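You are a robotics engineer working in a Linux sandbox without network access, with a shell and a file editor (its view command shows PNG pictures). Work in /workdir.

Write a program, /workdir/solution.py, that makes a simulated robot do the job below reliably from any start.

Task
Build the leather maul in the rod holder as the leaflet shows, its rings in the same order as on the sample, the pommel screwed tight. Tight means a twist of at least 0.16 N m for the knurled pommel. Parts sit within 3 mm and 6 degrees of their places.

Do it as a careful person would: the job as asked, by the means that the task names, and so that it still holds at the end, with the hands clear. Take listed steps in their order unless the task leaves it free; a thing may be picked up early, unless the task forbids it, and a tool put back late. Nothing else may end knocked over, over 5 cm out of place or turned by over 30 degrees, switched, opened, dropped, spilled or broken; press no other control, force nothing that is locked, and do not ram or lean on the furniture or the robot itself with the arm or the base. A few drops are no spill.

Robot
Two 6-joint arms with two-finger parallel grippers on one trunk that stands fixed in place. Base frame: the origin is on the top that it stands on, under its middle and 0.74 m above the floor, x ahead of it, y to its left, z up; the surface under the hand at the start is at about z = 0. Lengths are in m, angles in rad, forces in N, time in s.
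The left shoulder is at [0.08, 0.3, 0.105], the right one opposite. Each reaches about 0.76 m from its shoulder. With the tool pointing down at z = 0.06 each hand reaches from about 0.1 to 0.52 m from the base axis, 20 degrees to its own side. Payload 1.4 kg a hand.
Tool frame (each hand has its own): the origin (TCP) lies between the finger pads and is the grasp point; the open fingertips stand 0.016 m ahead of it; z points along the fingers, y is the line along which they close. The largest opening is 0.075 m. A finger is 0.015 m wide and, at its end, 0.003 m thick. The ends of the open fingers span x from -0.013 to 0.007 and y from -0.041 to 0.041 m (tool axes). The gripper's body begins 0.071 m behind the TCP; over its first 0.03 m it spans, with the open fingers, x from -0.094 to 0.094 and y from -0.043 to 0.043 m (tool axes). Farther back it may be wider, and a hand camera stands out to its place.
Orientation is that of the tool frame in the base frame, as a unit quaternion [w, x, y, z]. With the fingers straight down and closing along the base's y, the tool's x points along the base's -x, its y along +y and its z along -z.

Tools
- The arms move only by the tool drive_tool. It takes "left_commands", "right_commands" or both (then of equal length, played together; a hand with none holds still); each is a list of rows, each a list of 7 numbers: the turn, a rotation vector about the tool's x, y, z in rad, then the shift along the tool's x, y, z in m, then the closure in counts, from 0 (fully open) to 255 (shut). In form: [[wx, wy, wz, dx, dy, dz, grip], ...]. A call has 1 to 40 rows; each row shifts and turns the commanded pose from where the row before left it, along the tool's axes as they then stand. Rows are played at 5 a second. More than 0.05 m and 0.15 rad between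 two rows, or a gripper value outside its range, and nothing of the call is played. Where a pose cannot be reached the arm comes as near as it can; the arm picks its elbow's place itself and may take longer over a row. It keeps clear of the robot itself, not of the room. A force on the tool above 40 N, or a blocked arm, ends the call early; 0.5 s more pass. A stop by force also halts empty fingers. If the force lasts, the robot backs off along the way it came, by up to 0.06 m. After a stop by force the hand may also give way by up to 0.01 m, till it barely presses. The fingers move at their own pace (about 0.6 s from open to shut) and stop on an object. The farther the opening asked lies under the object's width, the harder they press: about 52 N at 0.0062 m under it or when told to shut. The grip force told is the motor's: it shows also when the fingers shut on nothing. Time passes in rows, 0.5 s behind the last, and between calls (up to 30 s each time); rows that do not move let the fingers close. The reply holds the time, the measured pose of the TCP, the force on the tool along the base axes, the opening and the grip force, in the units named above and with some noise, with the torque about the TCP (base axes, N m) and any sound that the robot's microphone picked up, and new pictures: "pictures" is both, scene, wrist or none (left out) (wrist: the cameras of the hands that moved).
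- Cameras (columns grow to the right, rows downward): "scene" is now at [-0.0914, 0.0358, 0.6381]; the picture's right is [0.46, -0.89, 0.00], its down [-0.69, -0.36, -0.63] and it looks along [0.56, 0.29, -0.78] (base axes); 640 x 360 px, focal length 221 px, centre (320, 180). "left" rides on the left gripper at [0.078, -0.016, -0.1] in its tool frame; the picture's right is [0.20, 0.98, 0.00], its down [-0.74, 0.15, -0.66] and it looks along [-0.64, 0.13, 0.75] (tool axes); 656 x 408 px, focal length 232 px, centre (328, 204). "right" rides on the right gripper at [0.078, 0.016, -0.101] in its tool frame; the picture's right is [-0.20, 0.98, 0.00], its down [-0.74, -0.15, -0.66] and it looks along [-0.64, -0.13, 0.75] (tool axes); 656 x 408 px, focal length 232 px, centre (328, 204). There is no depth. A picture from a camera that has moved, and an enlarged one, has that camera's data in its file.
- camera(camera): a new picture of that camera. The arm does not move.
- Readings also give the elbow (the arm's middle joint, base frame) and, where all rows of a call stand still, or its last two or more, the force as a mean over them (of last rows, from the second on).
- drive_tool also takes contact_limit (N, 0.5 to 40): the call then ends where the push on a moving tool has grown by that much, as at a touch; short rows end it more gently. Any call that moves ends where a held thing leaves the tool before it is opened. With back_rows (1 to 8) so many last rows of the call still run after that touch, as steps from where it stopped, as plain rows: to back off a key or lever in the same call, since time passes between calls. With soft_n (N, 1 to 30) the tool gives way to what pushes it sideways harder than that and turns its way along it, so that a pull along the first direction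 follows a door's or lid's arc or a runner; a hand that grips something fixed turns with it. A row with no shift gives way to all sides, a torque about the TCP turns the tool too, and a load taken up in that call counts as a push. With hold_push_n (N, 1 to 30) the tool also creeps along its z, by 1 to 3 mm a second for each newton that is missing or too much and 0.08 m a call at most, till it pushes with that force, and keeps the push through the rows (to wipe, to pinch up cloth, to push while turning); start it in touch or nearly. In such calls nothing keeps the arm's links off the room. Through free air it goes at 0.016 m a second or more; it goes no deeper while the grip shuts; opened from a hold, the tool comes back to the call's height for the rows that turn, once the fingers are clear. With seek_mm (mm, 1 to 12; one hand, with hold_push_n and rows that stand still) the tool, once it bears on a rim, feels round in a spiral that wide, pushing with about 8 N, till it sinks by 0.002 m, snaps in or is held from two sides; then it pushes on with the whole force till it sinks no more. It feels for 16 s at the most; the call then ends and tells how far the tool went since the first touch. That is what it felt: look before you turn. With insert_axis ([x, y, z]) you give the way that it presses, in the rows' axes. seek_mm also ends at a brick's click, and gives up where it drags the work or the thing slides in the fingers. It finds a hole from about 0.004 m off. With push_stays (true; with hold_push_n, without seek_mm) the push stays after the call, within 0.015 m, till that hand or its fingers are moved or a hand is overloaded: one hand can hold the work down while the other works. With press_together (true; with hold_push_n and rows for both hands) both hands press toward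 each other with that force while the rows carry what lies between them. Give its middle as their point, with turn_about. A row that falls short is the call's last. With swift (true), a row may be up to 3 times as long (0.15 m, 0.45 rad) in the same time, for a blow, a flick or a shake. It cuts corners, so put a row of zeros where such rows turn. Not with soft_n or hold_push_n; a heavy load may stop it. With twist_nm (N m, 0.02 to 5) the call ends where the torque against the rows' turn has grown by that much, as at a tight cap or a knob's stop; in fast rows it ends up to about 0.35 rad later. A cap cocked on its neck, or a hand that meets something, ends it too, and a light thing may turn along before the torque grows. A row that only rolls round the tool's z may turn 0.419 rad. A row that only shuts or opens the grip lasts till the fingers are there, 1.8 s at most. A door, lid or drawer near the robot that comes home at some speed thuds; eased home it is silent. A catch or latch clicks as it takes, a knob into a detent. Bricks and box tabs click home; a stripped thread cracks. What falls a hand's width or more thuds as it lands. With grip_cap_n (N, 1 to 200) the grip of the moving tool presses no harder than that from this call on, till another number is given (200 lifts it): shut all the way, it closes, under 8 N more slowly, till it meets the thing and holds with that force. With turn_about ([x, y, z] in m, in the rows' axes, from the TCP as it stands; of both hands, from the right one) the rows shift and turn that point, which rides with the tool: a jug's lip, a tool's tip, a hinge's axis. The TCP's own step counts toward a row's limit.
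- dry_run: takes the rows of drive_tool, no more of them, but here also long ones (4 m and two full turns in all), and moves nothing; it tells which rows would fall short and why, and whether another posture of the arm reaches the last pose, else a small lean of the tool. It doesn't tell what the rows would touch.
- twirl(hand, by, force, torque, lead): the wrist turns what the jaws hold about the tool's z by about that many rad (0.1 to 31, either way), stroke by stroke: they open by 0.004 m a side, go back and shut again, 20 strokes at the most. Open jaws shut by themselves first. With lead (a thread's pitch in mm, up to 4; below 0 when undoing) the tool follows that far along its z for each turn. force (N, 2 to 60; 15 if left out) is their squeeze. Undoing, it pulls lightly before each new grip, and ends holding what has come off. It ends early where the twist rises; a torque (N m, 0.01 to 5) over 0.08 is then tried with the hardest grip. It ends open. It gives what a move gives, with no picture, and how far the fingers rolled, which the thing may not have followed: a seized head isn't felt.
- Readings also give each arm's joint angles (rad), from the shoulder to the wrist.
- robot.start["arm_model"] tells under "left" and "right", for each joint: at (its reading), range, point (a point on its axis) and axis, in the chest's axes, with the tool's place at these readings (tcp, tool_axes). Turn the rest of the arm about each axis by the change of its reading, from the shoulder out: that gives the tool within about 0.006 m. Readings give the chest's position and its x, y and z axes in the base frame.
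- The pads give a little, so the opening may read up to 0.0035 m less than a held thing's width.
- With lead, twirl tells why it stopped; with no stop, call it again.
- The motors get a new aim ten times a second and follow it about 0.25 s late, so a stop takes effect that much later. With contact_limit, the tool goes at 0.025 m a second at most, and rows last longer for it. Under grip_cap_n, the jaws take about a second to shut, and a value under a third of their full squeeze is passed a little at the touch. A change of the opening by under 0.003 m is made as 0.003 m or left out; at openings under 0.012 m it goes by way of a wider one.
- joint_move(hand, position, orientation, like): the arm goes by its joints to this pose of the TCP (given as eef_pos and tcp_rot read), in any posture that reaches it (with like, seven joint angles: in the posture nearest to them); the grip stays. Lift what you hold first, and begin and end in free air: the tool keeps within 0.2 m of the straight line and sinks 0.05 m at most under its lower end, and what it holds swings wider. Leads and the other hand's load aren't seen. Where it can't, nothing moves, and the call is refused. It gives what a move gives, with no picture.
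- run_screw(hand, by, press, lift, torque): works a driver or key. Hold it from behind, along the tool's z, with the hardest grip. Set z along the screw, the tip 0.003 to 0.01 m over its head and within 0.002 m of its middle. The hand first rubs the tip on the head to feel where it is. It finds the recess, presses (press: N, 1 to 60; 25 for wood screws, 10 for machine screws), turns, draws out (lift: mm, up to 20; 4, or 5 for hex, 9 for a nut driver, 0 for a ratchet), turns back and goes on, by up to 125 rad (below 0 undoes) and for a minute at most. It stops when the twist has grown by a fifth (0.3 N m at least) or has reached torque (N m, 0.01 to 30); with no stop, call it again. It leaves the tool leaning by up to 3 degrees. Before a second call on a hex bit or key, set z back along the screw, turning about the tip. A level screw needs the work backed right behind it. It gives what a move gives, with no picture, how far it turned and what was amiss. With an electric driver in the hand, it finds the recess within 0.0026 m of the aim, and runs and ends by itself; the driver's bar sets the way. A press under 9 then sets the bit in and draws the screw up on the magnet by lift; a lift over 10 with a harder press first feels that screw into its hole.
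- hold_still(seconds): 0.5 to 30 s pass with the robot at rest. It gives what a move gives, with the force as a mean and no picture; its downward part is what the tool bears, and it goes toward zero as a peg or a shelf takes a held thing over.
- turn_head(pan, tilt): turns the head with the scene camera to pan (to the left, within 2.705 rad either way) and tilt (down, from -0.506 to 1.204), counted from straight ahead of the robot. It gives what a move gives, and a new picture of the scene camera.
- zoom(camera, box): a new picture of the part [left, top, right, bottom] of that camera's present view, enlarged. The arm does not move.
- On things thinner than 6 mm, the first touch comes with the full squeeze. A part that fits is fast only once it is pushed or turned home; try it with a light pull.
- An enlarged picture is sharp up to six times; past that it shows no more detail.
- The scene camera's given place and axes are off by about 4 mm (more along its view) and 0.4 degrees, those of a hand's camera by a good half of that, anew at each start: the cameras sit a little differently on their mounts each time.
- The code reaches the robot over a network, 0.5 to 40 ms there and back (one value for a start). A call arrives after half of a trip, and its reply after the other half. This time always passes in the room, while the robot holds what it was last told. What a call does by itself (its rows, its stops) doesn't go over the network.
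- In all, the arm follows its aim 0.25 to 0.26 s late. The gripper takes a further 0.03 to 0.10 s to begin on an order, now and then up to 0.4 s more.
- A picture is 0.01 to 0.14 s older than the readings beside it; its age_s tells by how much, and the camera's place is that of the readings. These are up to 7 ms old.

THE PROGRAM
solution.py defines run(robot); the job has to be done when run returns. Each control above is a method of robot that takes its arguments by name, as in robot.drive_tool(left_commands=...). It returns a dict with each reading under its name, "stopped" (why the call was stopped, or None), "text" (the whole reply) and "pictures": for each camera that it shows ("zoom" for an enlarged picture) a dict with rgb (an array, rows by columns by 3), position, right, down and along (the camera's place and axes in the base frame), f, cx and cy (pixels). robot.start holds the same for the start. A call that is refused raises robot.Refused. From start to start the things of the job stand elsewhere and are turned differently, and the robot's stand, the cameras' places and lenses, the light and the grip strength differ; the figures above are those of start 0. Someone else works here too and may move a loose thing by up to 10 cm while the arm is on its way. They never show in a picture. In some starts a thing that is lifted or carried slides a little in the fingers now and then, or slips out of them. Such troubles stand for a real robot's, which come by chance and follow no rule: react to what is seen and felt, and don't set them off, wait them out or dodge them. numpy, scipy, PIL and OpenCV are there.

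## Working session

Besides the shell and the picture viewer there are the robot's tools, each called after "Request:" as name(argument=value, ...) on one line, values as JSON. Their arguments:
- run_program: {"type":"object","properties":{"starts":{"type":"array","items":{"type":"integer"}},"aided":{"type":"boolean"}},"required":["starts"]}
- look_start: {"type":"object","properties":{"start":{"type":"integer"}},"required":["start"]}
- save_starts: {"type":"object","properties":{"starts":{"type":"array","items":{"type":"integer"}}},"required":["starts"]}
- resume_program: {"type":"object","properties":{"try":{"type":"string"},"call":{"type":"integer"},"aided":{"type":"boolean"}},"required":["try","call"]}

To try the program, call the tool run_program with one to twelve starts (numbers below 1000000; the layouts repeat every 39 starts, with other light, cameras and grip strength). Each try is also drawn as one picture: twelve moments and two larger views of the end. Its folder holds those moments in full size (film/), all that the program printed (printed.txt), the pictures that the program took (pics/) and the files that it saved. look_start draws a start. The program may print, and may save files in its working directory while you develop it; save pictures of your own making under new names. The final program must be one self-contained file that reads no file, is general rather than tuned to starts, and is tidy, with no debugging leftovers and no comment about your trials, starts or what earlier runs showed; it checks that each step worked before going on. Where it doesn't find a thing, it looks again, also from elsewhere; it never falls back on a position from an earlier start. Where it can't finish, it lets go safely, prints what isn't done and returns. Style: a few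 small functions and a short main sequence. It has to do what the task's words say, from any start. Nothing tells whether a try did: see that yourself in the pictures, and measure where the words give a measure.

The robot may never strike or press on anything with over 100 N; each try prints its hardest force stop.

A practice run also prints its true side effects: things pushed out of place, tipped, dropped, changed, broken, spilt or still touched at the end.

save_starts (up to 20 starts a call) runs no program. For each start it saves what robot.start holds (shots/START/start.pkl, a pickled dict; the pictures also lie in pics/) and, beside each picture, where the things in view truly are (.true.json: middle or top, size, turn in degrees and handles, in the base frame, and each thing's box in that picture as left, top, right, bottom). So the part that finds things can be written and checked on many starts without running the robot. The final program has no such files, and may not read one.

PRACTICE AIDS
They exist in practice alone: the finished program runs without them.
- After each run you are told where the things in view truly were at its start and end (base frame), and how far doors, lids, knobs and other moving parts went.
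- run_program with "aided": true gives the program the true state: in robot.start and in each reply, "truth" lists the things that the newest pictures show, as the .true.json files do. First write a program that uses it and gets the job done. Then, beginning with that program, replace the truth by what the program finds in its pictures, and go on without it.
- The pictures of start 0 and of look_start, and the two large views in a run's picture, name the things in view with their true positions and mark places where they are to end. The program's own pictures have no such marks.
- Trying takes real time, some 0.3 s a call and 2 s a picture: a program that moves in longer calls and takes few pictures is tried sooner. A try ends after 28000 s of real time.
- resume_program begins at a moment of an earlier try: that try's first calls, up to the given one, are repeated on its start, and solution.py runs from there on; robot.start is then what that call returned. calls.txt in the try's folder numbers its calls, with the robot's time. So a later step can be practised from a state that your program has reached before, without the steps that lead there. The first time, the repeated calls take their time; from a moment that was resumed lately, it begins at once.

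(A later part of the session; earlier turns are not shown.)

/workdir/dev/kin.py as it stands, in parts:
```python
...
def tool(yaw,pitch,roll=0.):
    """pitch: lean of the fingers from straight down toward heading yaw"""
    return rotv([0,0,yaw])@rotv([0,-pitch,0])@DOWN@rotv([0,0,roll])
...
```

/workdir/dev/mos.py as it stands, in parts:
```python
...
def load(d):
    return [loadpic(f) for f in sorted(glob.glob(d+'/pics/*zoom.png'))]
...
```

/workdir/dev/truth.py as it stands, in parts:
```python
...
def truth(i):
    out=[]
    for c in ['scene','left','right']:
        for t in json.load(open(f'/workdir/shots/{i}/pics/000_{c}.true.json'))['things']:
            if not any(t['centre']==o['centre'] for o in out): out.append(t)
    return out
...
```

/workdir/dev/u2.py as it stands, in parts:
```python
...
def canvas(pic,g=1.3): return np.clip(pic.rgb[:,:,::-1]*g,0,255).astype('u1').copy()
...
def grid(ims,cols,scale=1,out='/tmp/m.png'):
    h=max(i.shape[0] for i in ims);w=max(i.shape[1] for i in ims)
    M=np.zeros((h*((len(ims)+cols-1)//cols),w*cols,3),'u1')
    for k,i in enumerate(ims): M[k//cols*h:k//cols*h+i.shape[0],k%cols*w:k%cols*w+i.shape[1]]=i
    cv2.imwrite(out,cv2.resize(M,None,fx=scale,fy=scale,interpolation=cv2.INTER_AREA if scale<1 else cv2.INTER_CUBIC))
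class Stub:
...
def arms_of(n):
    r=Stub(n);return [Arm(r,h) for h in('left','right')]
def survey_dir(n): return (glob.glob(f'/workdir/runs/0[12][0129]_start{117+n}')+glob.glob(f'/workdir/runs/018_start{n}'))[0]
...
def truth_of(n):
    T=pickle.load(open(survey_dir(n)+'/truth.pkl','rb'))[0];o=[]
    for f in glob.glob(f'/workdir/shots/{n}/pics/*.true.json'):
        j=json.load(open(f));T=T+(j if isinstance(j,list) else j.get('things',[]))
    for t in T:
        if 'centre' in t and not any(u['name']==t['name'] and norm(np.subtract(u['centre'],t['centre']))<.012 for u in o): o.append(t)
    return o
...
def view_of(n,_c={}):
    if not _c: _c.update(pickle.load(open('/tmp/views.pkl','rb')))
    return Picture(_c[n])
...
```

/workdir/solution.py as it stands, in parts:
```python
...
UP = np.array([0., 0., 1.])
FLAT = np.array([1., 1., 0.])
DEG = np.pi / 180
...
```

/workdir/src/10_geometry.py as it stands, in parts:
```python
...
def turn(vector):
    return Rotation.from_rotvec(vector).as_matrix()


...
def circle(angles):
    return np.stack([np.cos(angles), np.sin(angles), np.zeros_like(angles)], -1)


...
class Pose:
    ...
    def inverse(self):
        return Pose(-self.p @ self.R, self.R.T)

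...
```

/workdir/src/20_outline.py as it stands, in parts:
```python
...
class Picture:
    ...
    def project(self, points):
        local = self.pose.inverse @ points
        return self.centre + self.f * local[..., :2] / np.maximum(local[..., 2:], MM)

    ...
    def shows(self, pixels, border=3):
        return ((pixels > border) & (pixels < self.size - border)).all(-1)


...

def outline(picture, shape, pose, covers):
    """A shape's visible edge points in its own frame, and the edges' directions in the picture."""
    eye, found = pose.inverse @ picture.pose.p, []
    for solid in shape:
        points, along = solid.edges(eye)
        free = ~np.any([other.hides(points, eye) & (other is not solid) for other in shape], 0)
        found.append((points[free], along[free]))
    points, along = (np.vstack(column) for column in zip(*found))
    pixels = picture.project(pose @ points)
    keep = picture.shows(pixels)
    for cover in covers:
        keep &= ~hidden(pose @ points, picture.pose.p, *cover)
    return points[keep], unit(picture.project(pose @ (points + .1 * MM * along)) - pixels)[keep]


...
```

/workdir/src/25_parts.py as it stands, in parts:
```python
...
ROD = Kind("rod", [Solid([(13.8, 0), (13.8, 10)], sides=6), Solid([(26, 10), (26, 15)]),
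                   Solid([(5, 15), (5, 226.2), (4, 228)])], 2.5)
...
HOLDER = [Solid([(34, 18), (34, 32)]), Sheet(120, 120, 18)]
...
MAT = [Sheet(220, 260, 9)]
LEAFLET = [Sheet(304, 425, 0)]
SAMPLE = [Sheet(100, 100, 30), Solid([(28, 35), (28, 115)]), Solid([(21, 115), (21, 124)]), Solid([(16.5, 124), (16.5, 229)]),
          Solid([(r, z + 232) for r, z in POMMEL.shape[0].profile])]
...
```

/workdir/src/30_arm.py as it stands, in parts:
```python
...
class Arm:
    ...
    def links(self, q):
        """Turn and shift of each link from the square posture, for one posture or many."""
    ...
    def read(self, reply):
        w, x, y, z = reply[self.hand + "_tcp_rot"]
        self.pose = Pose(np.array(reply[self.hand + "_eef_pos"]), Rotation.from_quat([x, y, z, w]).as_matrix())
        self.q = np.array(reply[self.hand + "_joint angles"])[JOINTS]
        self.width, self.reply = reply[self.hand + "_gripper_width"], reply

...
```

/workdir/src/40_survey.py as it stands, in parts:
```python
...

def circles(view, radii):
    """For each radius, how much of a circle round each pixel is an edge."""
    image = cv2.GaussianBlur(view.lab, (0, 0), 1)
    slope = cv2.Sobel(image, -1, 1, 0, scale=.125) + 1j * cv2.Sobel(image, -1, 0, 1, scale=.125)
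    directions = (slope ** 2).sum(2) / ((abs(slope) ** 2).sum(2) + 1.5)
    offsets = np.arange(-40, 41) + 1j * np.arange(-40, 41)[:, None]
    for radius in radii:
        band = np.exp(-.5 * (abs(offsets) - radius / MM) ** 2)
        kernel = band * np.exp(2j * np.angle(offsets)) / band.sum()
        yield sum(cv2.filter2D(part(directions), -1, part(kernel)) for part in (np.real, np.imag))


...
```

View /workdir/start0/pics/000_scene.png

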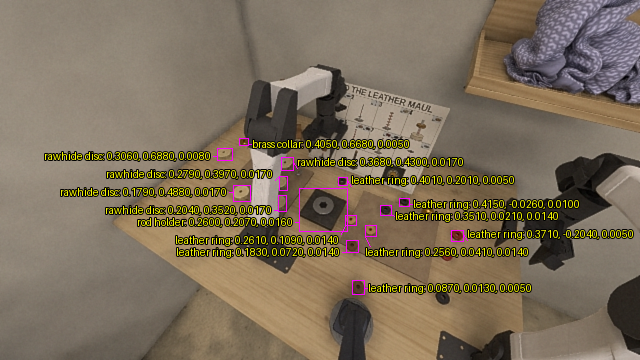

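```bash
cd /workdir; cat dev/p1.py; cat dev/c2.py; ls /tmp/views.pkl; cat dev/e6.py
```

```text
def run(robot):
    resumed(robot)
    a=Arm(robot,'left');a.jump(a.pose);a.bear(0);b=Arm(robot,'right')
    tip=Pose(np.array([.31,.157,.249]));S=POMMEL.shape
    h=b.bearing(tip.p);R=pointing(h,50*DEG);b.jump(Pose(np.array([.06,-.3,.32])+.2*circle(h),R));print(b.q/DEG)
    d=Pose(np.array([.136,.109,0.]))
    pic=a.look(d.p,4);d,q=fit(pic,S,d,.005,.04);print(d.p*1e3,d.axis,q)
    R=align(UP,d.axis)@pointing(a.bearing(d.p)+35*DEG,36*DEG)
    g=Pose(d@[0,0,.014]-R@[0,0,.006],R)
    a.nudge(g,np.zeros(3),[.0015,.0015,.001,.03,.03,.05])
    fing=lambda:([Fingers(a.width,held.p[1])],a.pose)
    held=a.pose.inverse@d
    for i in range(3):
        pic=a.look(d@[0,0,.012],3.5);d,q=fit(pic,S,d,.003,.03,covers=[fing()]);show(pic,(S,d,fing()));held=a.pose.inverse@d;print('in hand',held.p*1e3,held.axis,q,a.width)
        if i==0: a.jaws(0,grip_cap_n=200);held.p[1]=0
        if i==1: a.drive([a.told+[0,0,.06]]);d=a.pose@held
    print(a.drive(a.sweep(a.q,a.solve(Pose(np.array([.2,.1,.32]),pointing(a.bearing(d.p)+35*DEG,40*DEG))))),a.width)
    Rp=pointing(a.bearing(tip.p)+30*DEG,36*DEG)
    def goal(dz,psi=0):
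        R=turn(tip.axis*psi)@align(Rp@held.axis,tip.axis)@Rp
        return Pose(tip@[0,0,dz]-R@held.p,R)
    side=None
    def look(s,k=3.5):
        nonlocal tip,held,side
        pic=a.look(a.pose@held.p,k)
        p,q=fit(pic,S,a.pose@held,.002,.03,covers=[fing()]);held=a.pose.inverse@p
        tip,q2=fit(pic,TIP,tip,s,s*8,covers=[(S,p)]);n=show(pic,(S,p,fing()),(TIP,tip,(S,p)))
        f=unit(a.pose.axis*FLAT);B=np.array([f,np.cross(UP,f),UP])
        print(n,'own  fwd,left,up',B@(tip.inverse@p.p)*1e3,'tilt',B@np.cross(tip.axis,p.axis)/DEG,'q %.2f %.2f'%(q,q2),'tip',tip.p*1e3,tip.axis,held.p*1e3)
        pic2=b.look((side or tip).p,6 if side else 4)
        if side is None: side,q2=fit(pic2,TIP,tip,.012,.05)
        M=side@tip.inverse;F=(fing()[0],M@a.pose)
        p2,q=fit(pic2,S,M@p,.003,.04,covers=[F])
        side,q2=fit(pic2,TIP,side,.002,.01,covers=[(S,p2)]);n=show(pic2,(S,p2,F),(TIP,side,(S,p2)))
        d1,d2=tip.inverse@p.p,side.inverse@p2.p
        W=[np.eye(3)-.97*np.outer(v,v) for v in(unit(tip.p-pic.pose.p),unit(side.p-pic2.pose.p))]
        d=np.linalg.solve(W[0]+W[1],W[0]@d1+W[1]@d2)
        print(n,'side fwd,left,up',B@d2*1e3,'tilt',B@np.cross(side.axis,p2.axis)/DEG,'q %.2f %.2f'%(q,q2),'tip',side.p*1e3,side.axis,'both',B@d*1e3)
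        tip=tip+tip.R@(d1-d);side=side+side.R@(d2-d)
        assert a.width>.02
    print(a.drive([goal(.04)]),a.width);look(.006,2.5);a.bear(1.5)
    a.nudge(goal(.012),held.p,[.002,.002,.003,.02,.02,.05]);look(.002)
    for i in range(2):
        a.nudge(goal(.003),held.p,[.0004,.0004,.001,.02,.02,.1]);look(.001)
    t0=tip
    a.nudge(goal(-.004),held.p,[.0004,.0004,.001,.05,.05,.1],1);look(.001);print(notes(a.reply))
    a.drive([a.told+[0,0,-.008]],.004);look(.001);print(notes(a.reply))
    for s in range(6):
        c=a.told@held.p;s0=a.told;z0=(a.pose@held.p)[2];R0=a.pose.R
        r=a.drive([s0.turned(turn(-t0.axis*k*6*DEG),c) for k in range(1,11)])
        T=a.reply['truth'];print(s,'turned',turn_vector(a.pose.R@R0.T)/DEG,a.reply['left_ft_force'],a.reply['left_torque'],thing(T,'maul rod'),thing(T,'pommel'),notes(a.reply),'dz',((a.pose@held.p)[2]-z0)*1e3,'off',(a.pose@held.p-t0.p)*1e3);look(.003)
        z=(t0.inverse@(a.pose@held.p))[2]
        a.jaws(.06);look(.004);print(thing(a.reply['truth'],'pommel'))
        tip=t0
        a.drive([goal(z,-k*6*DEG) for k in range(10,-1,-1)]);a.bear(0)
        a.nudge(goal(z),held.p,[.002,.002,.002,.03,.03,.1]);look(.004)
        a.jaws(0,grip_cap_n=25);a.drive([a.told+[0,0,-.005]])
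from u2 import *
import re
fs=sorted(glob.glob('/workdir/runs/028_start4/pics/*zoom.png'))
L,R=arms_of(4);S=POMMEL.shape
rows={}
for l in open('/workdir/runs/028_start4/printed.txt'):
    m=re.match(r'(\d+) own',l)
    if m:
        v=[np.array(x.split(),float) for x in re.findall(r'\[([^\]]*)\]',l)];rows[int(m.group(1))]=v
side=None;ims=[]
for i in range(8,40,2):
    o,s=loadpic(fs[i]),loadpic(fs[i+1]);v=rows[i]
    tool=o.pose@L.mount.inverse;tip=Pose(v[2]*MM,align(UP,unit(v[3])))
    p=Pose(tool@(v[4]*MM),tip.R);w=.06 if i>=18 and i%6!=4 else .0338
    F=[Fingers(w,.002)]
    p,q=fit(o,S,p,.001,.02,covers=[(F,tool)]);tip,q2=fit(o,TIP,tip,.001,.01,covers=[(S,p)])
    if side is None:
        side=Pose(s.pose.p+unit(np.array([.358,.174,.24])-s.pose.p)*norm(tip.p-s.pose.p),align(UP,unit(np.array([.09,.06,1]))))
    M=side@tip.inverse
    side,q3=fit(s,TIP,side,leeway(side.p-s.pose.p,0,.003),.02,covers=[(S,M@p)])
    M=side@tip.inverse
    p2,q4=fit(s,S,M@p,leeway(M.R@(tip.p-o.pose.p),.002,.0002),.015,covers=[(F,M@tool)])
    f=unit(tool.axis*FLAT);B=np.array([f,np.cross(UP,f),UP])
    print(i,'own',B@(tip.inverse@p.p)*1e3,'side',B@(side.inverse@p2.p)*1e3,'tilt',B@np.cross(side.axis,p2.axis)/DEG,np.round([q,q2,q3,q4],2),side.p*1e3)
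    if i in(12,14,16,18,20,22):
        im=draw(draw(canvas(s),s,S,p2,[(F,M@tool)]),s,TIP,side,[(S,p2)]);u=s.project(side.p).astype(int);ims.append(im[u[1]-90:u[1]+90,u[0]-100:u[0]+100])
grid(ims,3,2.2)
/tmp/views.pkl
def rod_in(robot,L,H,rod):
    g=rod*[1,1,0]+[0,0,.072];Rg=radial(L,g,60,-15);h=Rg[:,2]*[1,1,0];h/=np.linalg.norm(h)
    jgo(L,g-h*.06+[0,0,.1],Rg);jgo(L,g-h*.06,Rg)
    L.go(g,Rg);print(nudge(L,g,Rg,[.002,.002,.002,.02,.02,.03]))
    r=grip(L,255);print(L.w,L.F)
    L.go(L.cp+[0,0,.09]);load(L,2.5)
    pic=wrist(L,L.p-[0,0,.05],2.2);best=(0,)
    for yaw in(0,15,30,45):
        im=dbg(pic);p,R,q=fit(pic,ROD,L.p-[0,0,.072],rotv([0,0,d2r(yaw)]),spread(.005,.06,.1),draw=im)
        print(yaw,p,np.degrees(logm(R)),q)
        if q>best[0]: best=q,p,R,im
    put(best[3]);hp,hR=L.R.T@(best[1]-L.p),L.R.T@best[2]
    p=H+[0,0,.1];Rp=radial(L,p,60,14)
    jgo(L,p+[0,0,.03],Rp);load(L,2.5)
    Hp,HR=H.copy(),np.eye(3)
    def goal(dz):
        Rr=min((HR@rotv([0,0,k*np.pi/3]) for k in range(6)),key=lambda M:np.linalg.norm(logm(M@(L.R@hR).T)))
        R=Rr@hR.T;return Hp+HR[:,2]*dz-R@hp,R
    for i,(dz,tol) in enumerate([(.015,.002),(.005,.0006),(.003,.0004),(.003,.0004)]):
        print('nudge',nudge(L,*goal(dz),[tol,tol,.0015,.02,.02,.02],hp,say=i==1))
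        pic=wrist(L,L.p-[0,0,.06],2.);im=dbg(pic)
        p,R,q=fit(pic,ROD,L.p+L.R@hp,L.R@hR,spread(.0005,.01,.01),draw=im);hp,hR=L.R.T@(p-L.p),L.R.T@R
        Hp,HR,q2=fit(pic,HOLDER,Hp,HR,spread(.006,.05,.05) if i==0 else spread(.002,.01,.01),covers=[(ROD,p,R)],draw=im);put(im)
        print('rel',HR.T@(p-Hp)*1e3,np.degrees(logm(HR.T@R)),q,q2,'H',Hp*1e3,np.degrees(logm(HR)),thing(L.last['truth'],'maul rod')[0]['centre'])
    return hp,hR,Hp,HR
def run(robot):
    robot=Log(robot)
    L,R=Arm(robot,'left'),Arm(robot,'right')
    T=robot.start['truth'];H=np.array(thing(T,'rod holder')[0]['centre']);H[2]=.032
    rod=np.array(thing(T,'maul rod')[0]['centre'])
    rise(L);rise(R)
    hp,hR,Hp,HR=rod_in(robot,L,H,rod)
    def rel(): return HR.T@(L.p+L.R@hp-Hp)*1e3
    r=play(L,still(L,3),hold_push_n=5,seek_mm=3,insert_axis=[float(v) for v in -hR[:,2]]);print(rel(),L.F,r['time'],thing(r['truth'],'maul rod'))
    wrist(L,L.p-[0,0,.06],2.)
    r=grip(L,0);print(thing(r['truth'],'maul rod'));wrist(L,L.p-[0,0,.06],2.)
    robot.save()
```

```bash
cd /workdir/dev; rm -f /tmp/m.png; python -c "
from u2 import *
grid([canvas(view_of(n)) for n in (3,15,26,30)],2,0.6)
"
```

```text
(no output)
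```

View /tmp/m.png

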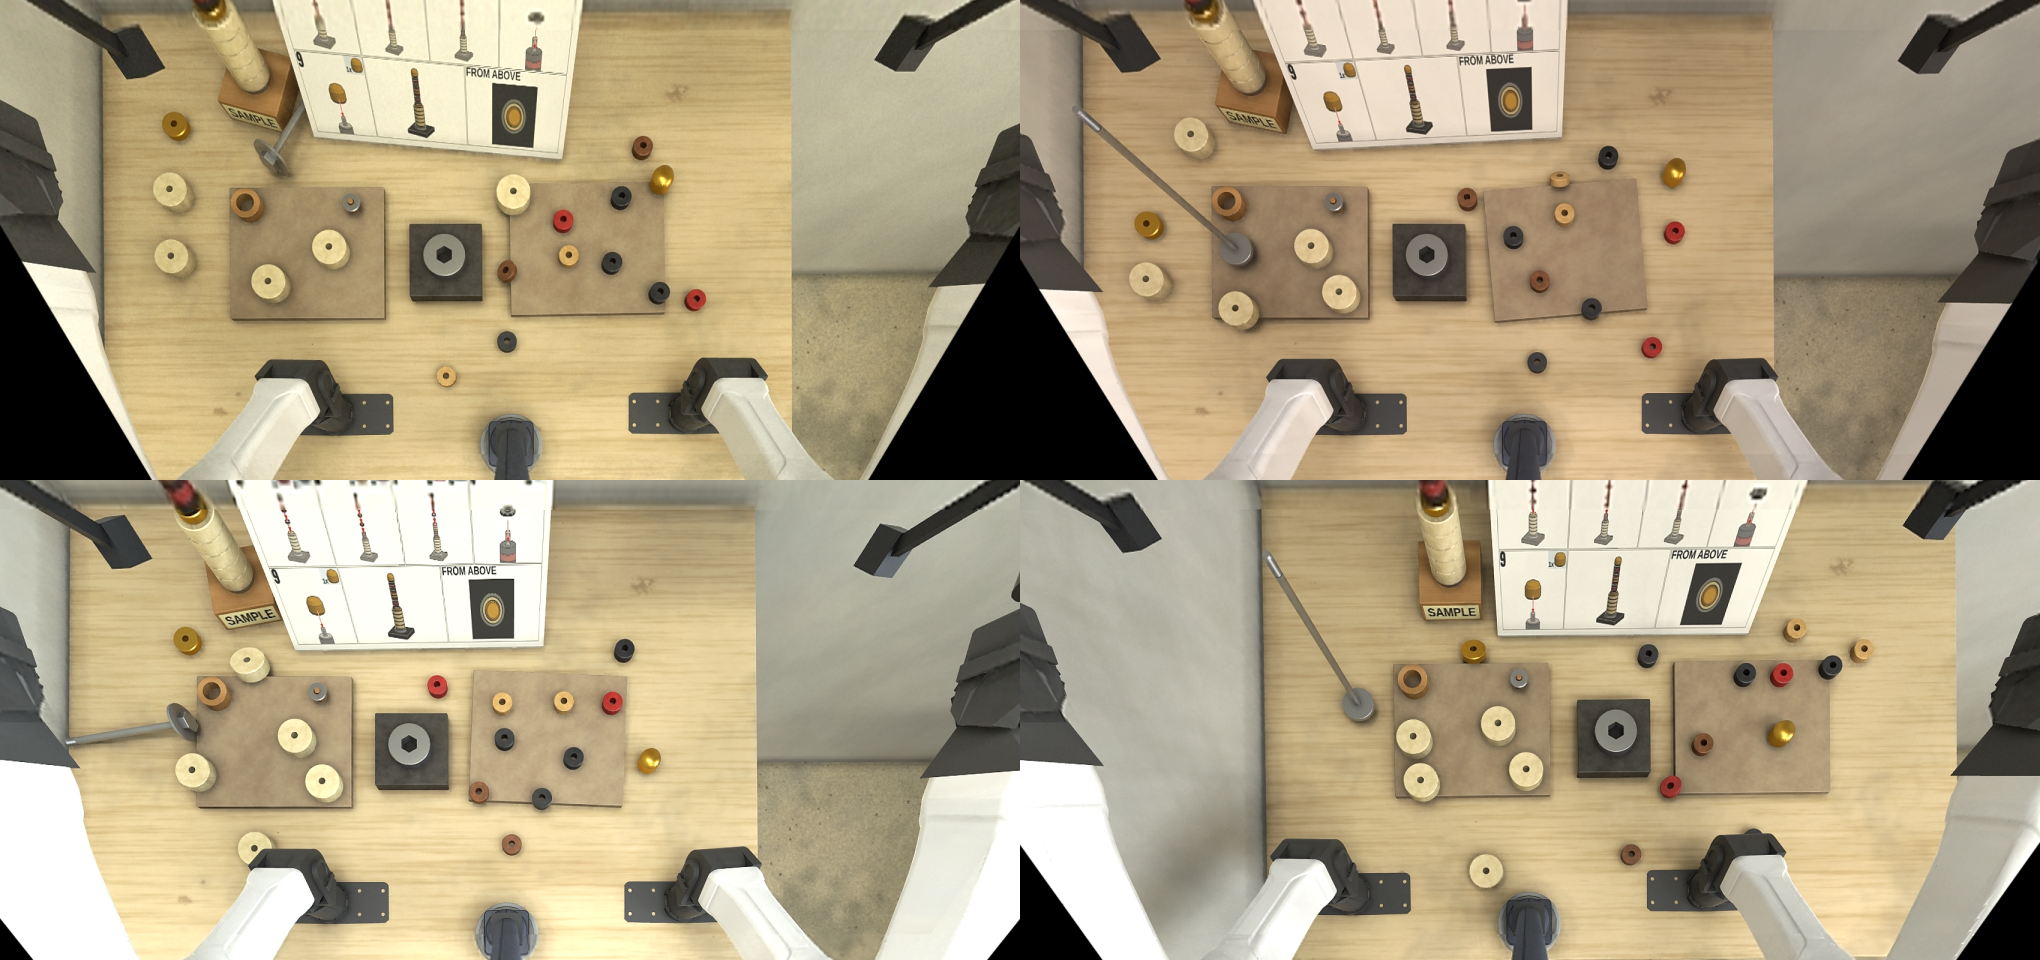

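```bash
cd /workdir
ls -la --time-style=full-iso runs | sed -n 1,200p | awk '{print $7,$9}' | grep -E "01[9]_|020_" | head -24; cd dev; python -c "
from u2 import *
for n in (3,15,26,31):
    T=pickle.load(open(survey_dir(n)+'/truth.pkl','rb'))[0];s=set()
    for t in T:
        if t['name'] not in s and n==3 or t['name'] in('maul rod',) and t['name'] not in s: print(n,t)
        s.add(t['name'])
"
```

```text
18:43:51.574903239 019_start117
18:43:51.386903231 019_start118
18:43:33.179699669 019_start119
18:43:16.746901770 019_start121
18:43:36.114902587 019_start122
18:43:51.294903227 019_start123
18:43:15.958901737 019_start124
18:43:16.106901743 019_start125
18:43:35.086902544 019_start126
18:43:33.998902498 019_start127
18:43:51.678903243 019_start128
18:43:15.982901738 019_start129
18:44:47.022905578 020_start130
18:45:01.398906184 020_start131
18:44:48.538905642 020_start132
18:45:01.258906178 020_start133
18:44:50.070905706 020_start134
18:44:37.266905166 020_start135
18:44:49.230905671 020_start136
18:44:58.322906054 020_start137
18:44:35.842905106 020_start138
18:44:34.734905059 020_start139
18:44:35.674905099 020_start140
18:44:59.418906100 020_start141
3 {'name': 'rod holder', 'centre': [0.31, 0.107, 0.016], 'size': [0.12, 0.12, 0.032], 'yaw': -90.0, 'tilt': 0, 'foot_top_z': [0.0, 0.032]}
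3 {'name': 'maul rod', 'centre': [0.563, 0.344, 0.018], 'size': [0.052, 0.052, 0.228], 'yaw': 70.0, 'tilt': 95, 'foot_top_z': [-0.029, 0.064]}
3 {'name': 'rawhide disc', 'centre': [0.273, 0.397, 0.017], 'size': [0.056, 0.056, 0.016], 'yaw': -166.0, 'tilt': 0, 'foot_top_z': [0.009, 0.025]}
3 {'name': 'brass collar', 'centre': [0.547, 0.564, 0.005], 'size': [0.042, 0.042, 0.009], 'yaw': -162.0, 'tilt': 0, 'foot_top_z': [0.0, 0.009]}
3 {'name': 'leather ring', 'centre': [0.306, -0.169, 0.014], 'size': [0.033, 0.033, 0.01], 'yaw': -102.0, 'tilt': 0, 'foot_top_z': [0.009, 0.02]}
15 {'name': 'maul rod', 'centre': [0.324, 0.47, 0.123], 'size': [0.052, 0.052, 0.228], 'yaw': 151.0, 'tilt': 0, 'foot_top_z': [0.009, 0.237]}
26 {'name': 'maul rod', 'centre': [0.34, 0.626, 0.016], 'size': [0.052, 0.052, 0.228], 'yaw': 6.0, 'tilt': 96, 'foot_top_z': [-0.025, 0.057]}
31 {'name': 'maul rod', 'centre': [0.573, 0.555, 0.035], 'size': [0.052, 0.052, 0.228], 'yaw': -79.0, 'tilt': 90, 'foot_top_z': [-0.002, 0.072]}
```

```bash
cd /workdir; python - <<'E'
s=open('src/40_survey.py').read()
s=s[:s.index('def circles')]
s+='''def edge_maps(view, reach):
    """For each of eight directions, whether an edge runs that way within reach of a pixel."""
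    image = cv2.GaussianBlur(view.lab, (0, 0), 1)
    right, down = (cv2.Sobel(image, -1, k, 1 - k, scale=.125) for k in (1, 0))
    directions = ((down - 1j * right) ** 2).sum(2) / ((right ** 2 + down ** 2).sum(2) + 1)
    near = cv2.getStructuringElement(cv2.MORPH_ELLIPSE, (2 * reach + 1,) * 2)
    return np.array([cv2.dilate((directions * np.exp(-k * np.pi / 4 * 1j)).real.clip(0).astype("f4"), near) for k in range(8)])


def search(view, maps, shape, attitudes, step):
    """Poses all over the bench at which a shape's outline lies on edges, with their scores, the best first."""
    offsets = np.arange(-.1, .0999, step)
    cells, size = np.mgrid[.05:.7:.2, -.7:.8:.2].transpose(1, 2, 0), len(offsets)
    scores = np.zeros((len(attitudes), cells.shape[0], size, cells.shape[1], size))
    for a, i, j in np.ndindex(len(attitudes), *cells.shape[:2]):
        pose = attitudes[a] + np.r_[cells[i, j], 0]
        points, along = outline(view, shape, pose, (), border=-200)
        pixels = view.project((pose @ points)[:, None] + offsets[:, None] * FLAT).clip(0, view.size - 1).astype(int)
        ways = np.round(np.arctan2(along[:, 1], along[:, 0]) * 8 / np.pi).astype(int) % 8
        scores[a, i, :, j] = maps[ways[:, None, None], pixels[:, :, None, 1], pixels[:, None, :, 0]].sum(0) / max(len(ways), 50)
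    scores = scores.reshape(len(attitudes), len(cells) * size, -1)
    best = cv2.GaussianBlur(scores.max(0), (3, 3), .5)
    spots = np.argwhere(best == ndimage.maximum_filter(best, int(.02 / step) + 2))
    return [(best[i, j], attitudes[scores[:, i, j].argmax()] + np.r_[cells[0, 0] - .1 + [i * step, j * step], 0])
            for i, j in spots[np.argsort(-best[tuple(spots.T)])[:30]]]
'''
open('src/40_survey.py','w').write(s)
s=open('src/20_outline.py').read()
s=s.replace('def outline(picture, shape, pose, covers):','def outline(picture, shape, pose, covers, border=3):').replace('keep = picture.shows(pixels)','keep = picture.shows(pixels, border)')
open('src/20_outline.py','w').write(s)
E
cat > dev/d2.py <<'E'
from u2 import *
import time
def yaws(a,b,s,R=np.eye(3),z=0): return [Pose(UP*z,turn(UP*y*DEG)@R) for y in np.arange(a,b,s)]
for n in map(int,sys.argv[1:]):
    v=view_of(n);t=time.time();m3=edge_maps(v,2);m6=edge_maps(v,5);ts=[time.time()-t];H=np.array([t['centre'] for t in truth_of(n) if t['name']=='rod holder'][0])*FLAT
    print(n)
    for name,m,shape,att,step,k in(('holder',m3,HOLDER,yaws(0,90,10),.004,2),('mat',m6,MAT,yaws(0,180,5),.008,4),('leaf',m6,LEAFLET,yaws(-30,31,3,turn([0,-60*DEG,0]),.132),.008,2),('sample',m3,SAMPLE[1:],yaws(0,1,1),.004,2),('rod',m3,ROD.shape,yaws(0,1,1,z=.004),.004,2)):
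        t=time.time();r=search(v,m,shape,att,step)
        print('  ',name,'%.1f'%(time.time()-t),*['%.2f %s %d |'%(s,((p.p-H)*1e3).round().astype(int),np.arctan2(-p.R[0,1],p.R[1,1])/DEG) for s,p in r[:k]])
E
cd dev; python d2.py 0 3 15 26 30
```

```text
0
   holder 2.0 0.83 [2 1 0] 0 | 0.60 [ 262 -139    0] 0 |
   mat 1.3 0.82 [ 18 233   0] 0 | 0.76 [ 450 -127    0] 0 | 0.75 [  34 -223    0] 0 | 0.74 [442 129   0] 5 |
   leaf 0.8 0.90 [290 -31 132] 0 | 0.85 [418 -39 132] 0 |
   sample 0.4 0.58 [ 466 -107    0] 0 | 0.55 [ 354 -103    0] 0 |
   rod 0.3 0.69 [146 345   4] 0 | 0.59 [ 486 -103    4] 0 |
3
   holder 2.0 0.88 [4 1 0] 0 | 0.60 [ 236 -135    0] 0 |
   mat 1.4 0.84 [ 24 237   0] 0 | 0.81 [  32 -235    0] 0 | 0.74 [72 -3  0] 89 | 0.71 [304 -83   0] 170 |
   leaf 0.7 0.90 [288  13 132] -3 | 0.81 [432 117 132] -6 |
   sample 0.4 0.67 [292 309   0] 0 | 0.52 [252 285   0] 0 |
   rod 0.3 0.65 [ 24 193   4] 0 | 0.59 [324 -91   4] 0 |
15
   holder 2.0 0.87 [ 4 11  0] 0 | 0.57 [ 264 -149    0] 0 |
   mat 1.4 0.81 [ 24 251   0] 0 | 0.81 [  32 -213    0] 5 | 0.71 [248 -85   0] 0 | 0.66 [328 -85   0] 0 |
   leaf 0.9 0.91 [296   3 132] 3 | 0.83 [432  59 132] 3 |
   sample 0.5 0.67 [420 631   0] 0 | 0.65 [288 295   0] 0 |
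   rod 0.3 0.68 [ 24 331   4] 0 | 0.57 [212 407   4] 0 |
26
   holder 2.2 0.88 [-12   7   0] 0 | 0.59 [ 232 -149    0] 0 |
   mat 1.4 0.86 [  8 243   0] 0 | 0.82 [  16 -221    0] 0 | 0.77 [416  35   0] 0 | 0.77 [416 -93   0] 0 |
   leaf 0.9 0.93 [256   3 132] 0 | 0.86 [392  -5 132] 0 |
   sample 0.5 0.77 [260 283   0] 0 | 0.74 [432 -65   0] 0 |
   rod 0.3 0.63 [436 -61   4] 0 | 0.59 [ 432 -185    4] 0 |
30
   holder 2.1 0.89 [12  3  0] 0 | 0.58 [ 244 -137    0] 80 |
   mat 1.7 0.85 [  32 -233    0] 0 | 0.80 [ 32 239   0] 0 | 0.68 [72 39  0] 0 | 0.68 [72  7  0] 89 |
   leaf 1.0 0.93 [280 -17 132] 3 | 0.80 [416  -9 132] 0 |
   sample 0.4 0.80 [272 275   0] 0 | 0.55 [180 251   0] 0 |
   rod 0.3 0.76 [ 64 427   4] 0 | 0.69 [356 139   4] 0 |
```

```bash
cd /workdir; cat > dev/b1.py <<'E'
from u2 import *
def rod(a,b,r,n): return [(*p,r) for p in np.linspace(a,b,n)]
def body(arm,w):
    y=arm.pivots[0,1]
    L=[[(.06,0,.03,.05),(.075,0,.1,.052)],
       rod((.08,0,.16),(.08,0,.32),.032,5)+[(.08,0,.369,.048)],
       [(.13,0,.42,.042)]+rod((.18,0,.429),(.28,0,.429),.032,4),
       [(.325,0,.429,.042),(.365,0,.405,.04),(.36,0,.355,.04)],
       [(.325,0,.355,.035)]]
    side=np.sign(y)
    hand=[(x,s*(w/2+r-.001),.016-b,r) for s in(-1,1) for b,r in((.003,.003),(.012,.004),(.026,.0065),(.045,.01),(.065,.013)) for x in np.linspace(.008-r,-.008-1.15*b+1.5*r,3)]
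    hand+=[(x,yy,-.083,.02) for x in(-.008,-.045,-.078) for yy in(-.025,.025)]+[(-.044,0,-.12,.033),(-.044,0,-.16,.033),(.085,-.016*side,-.112,.022),(.04,0,-.125,.015)]
    L=[np.array(l)+[0,y,0,0] for l in L];h=np.array(hand);h[:,:3]=arm.tool@h[:,:3]
    return L+[h]
ims=[]
for n in(4,30):
    r=Stub(n);pic=Picture(r.start['pictures']['scene']);im=cv2.resize(canvas(pic,1.6),None,fx=3,fy=3,interpolation=cv2.INTER_CUBIC)
    for a in arms_of(n):
        R,t=a.links(a.q)
        for k,l in enumerate(body(a,.075)):
            P=l[:,:3]@R[k].T+t[k]
            for p,rr in zip(P,l[:,3]): cv2.circle(im,tuple((pic.project(p)*3).astype(int).tolist()),int(3*pic.f*rr/(pic.pose.inverse@p)[2]),(0,255,0),1)
    ims.append(im[100:,500:])
grid(ims[:1],1)
E
cd dev; rm -f /tmp/m.png; python b1.py; python -c "
from u2 import *
a=arms_of(4)[0];print(a.pivots,a.axes,a.tool)"
```

```text
[[0.06 0.3  0.06]
 [0.08 0.3  0.1 ]
 [0.08 0.3  0.37]
 [0.32 0.3  0.43]
 [0.36 0.3  0.35]
 [0.32 0.3  0.32]] [[ 0.  0. -1.]
 [-0.  1. -0.]
 [-0.  1.  0.]
 [-0.  1. -0.]
 [ 1.  0.  0.]
 [-0. -0.  1.]] Pose(p=array([0.28, 0.3 , 0.19]), R=array([[-1.,  0.,  0.],
       [ 0.,  1.,  0.],
       [-0.,  0., -1.]]))
```

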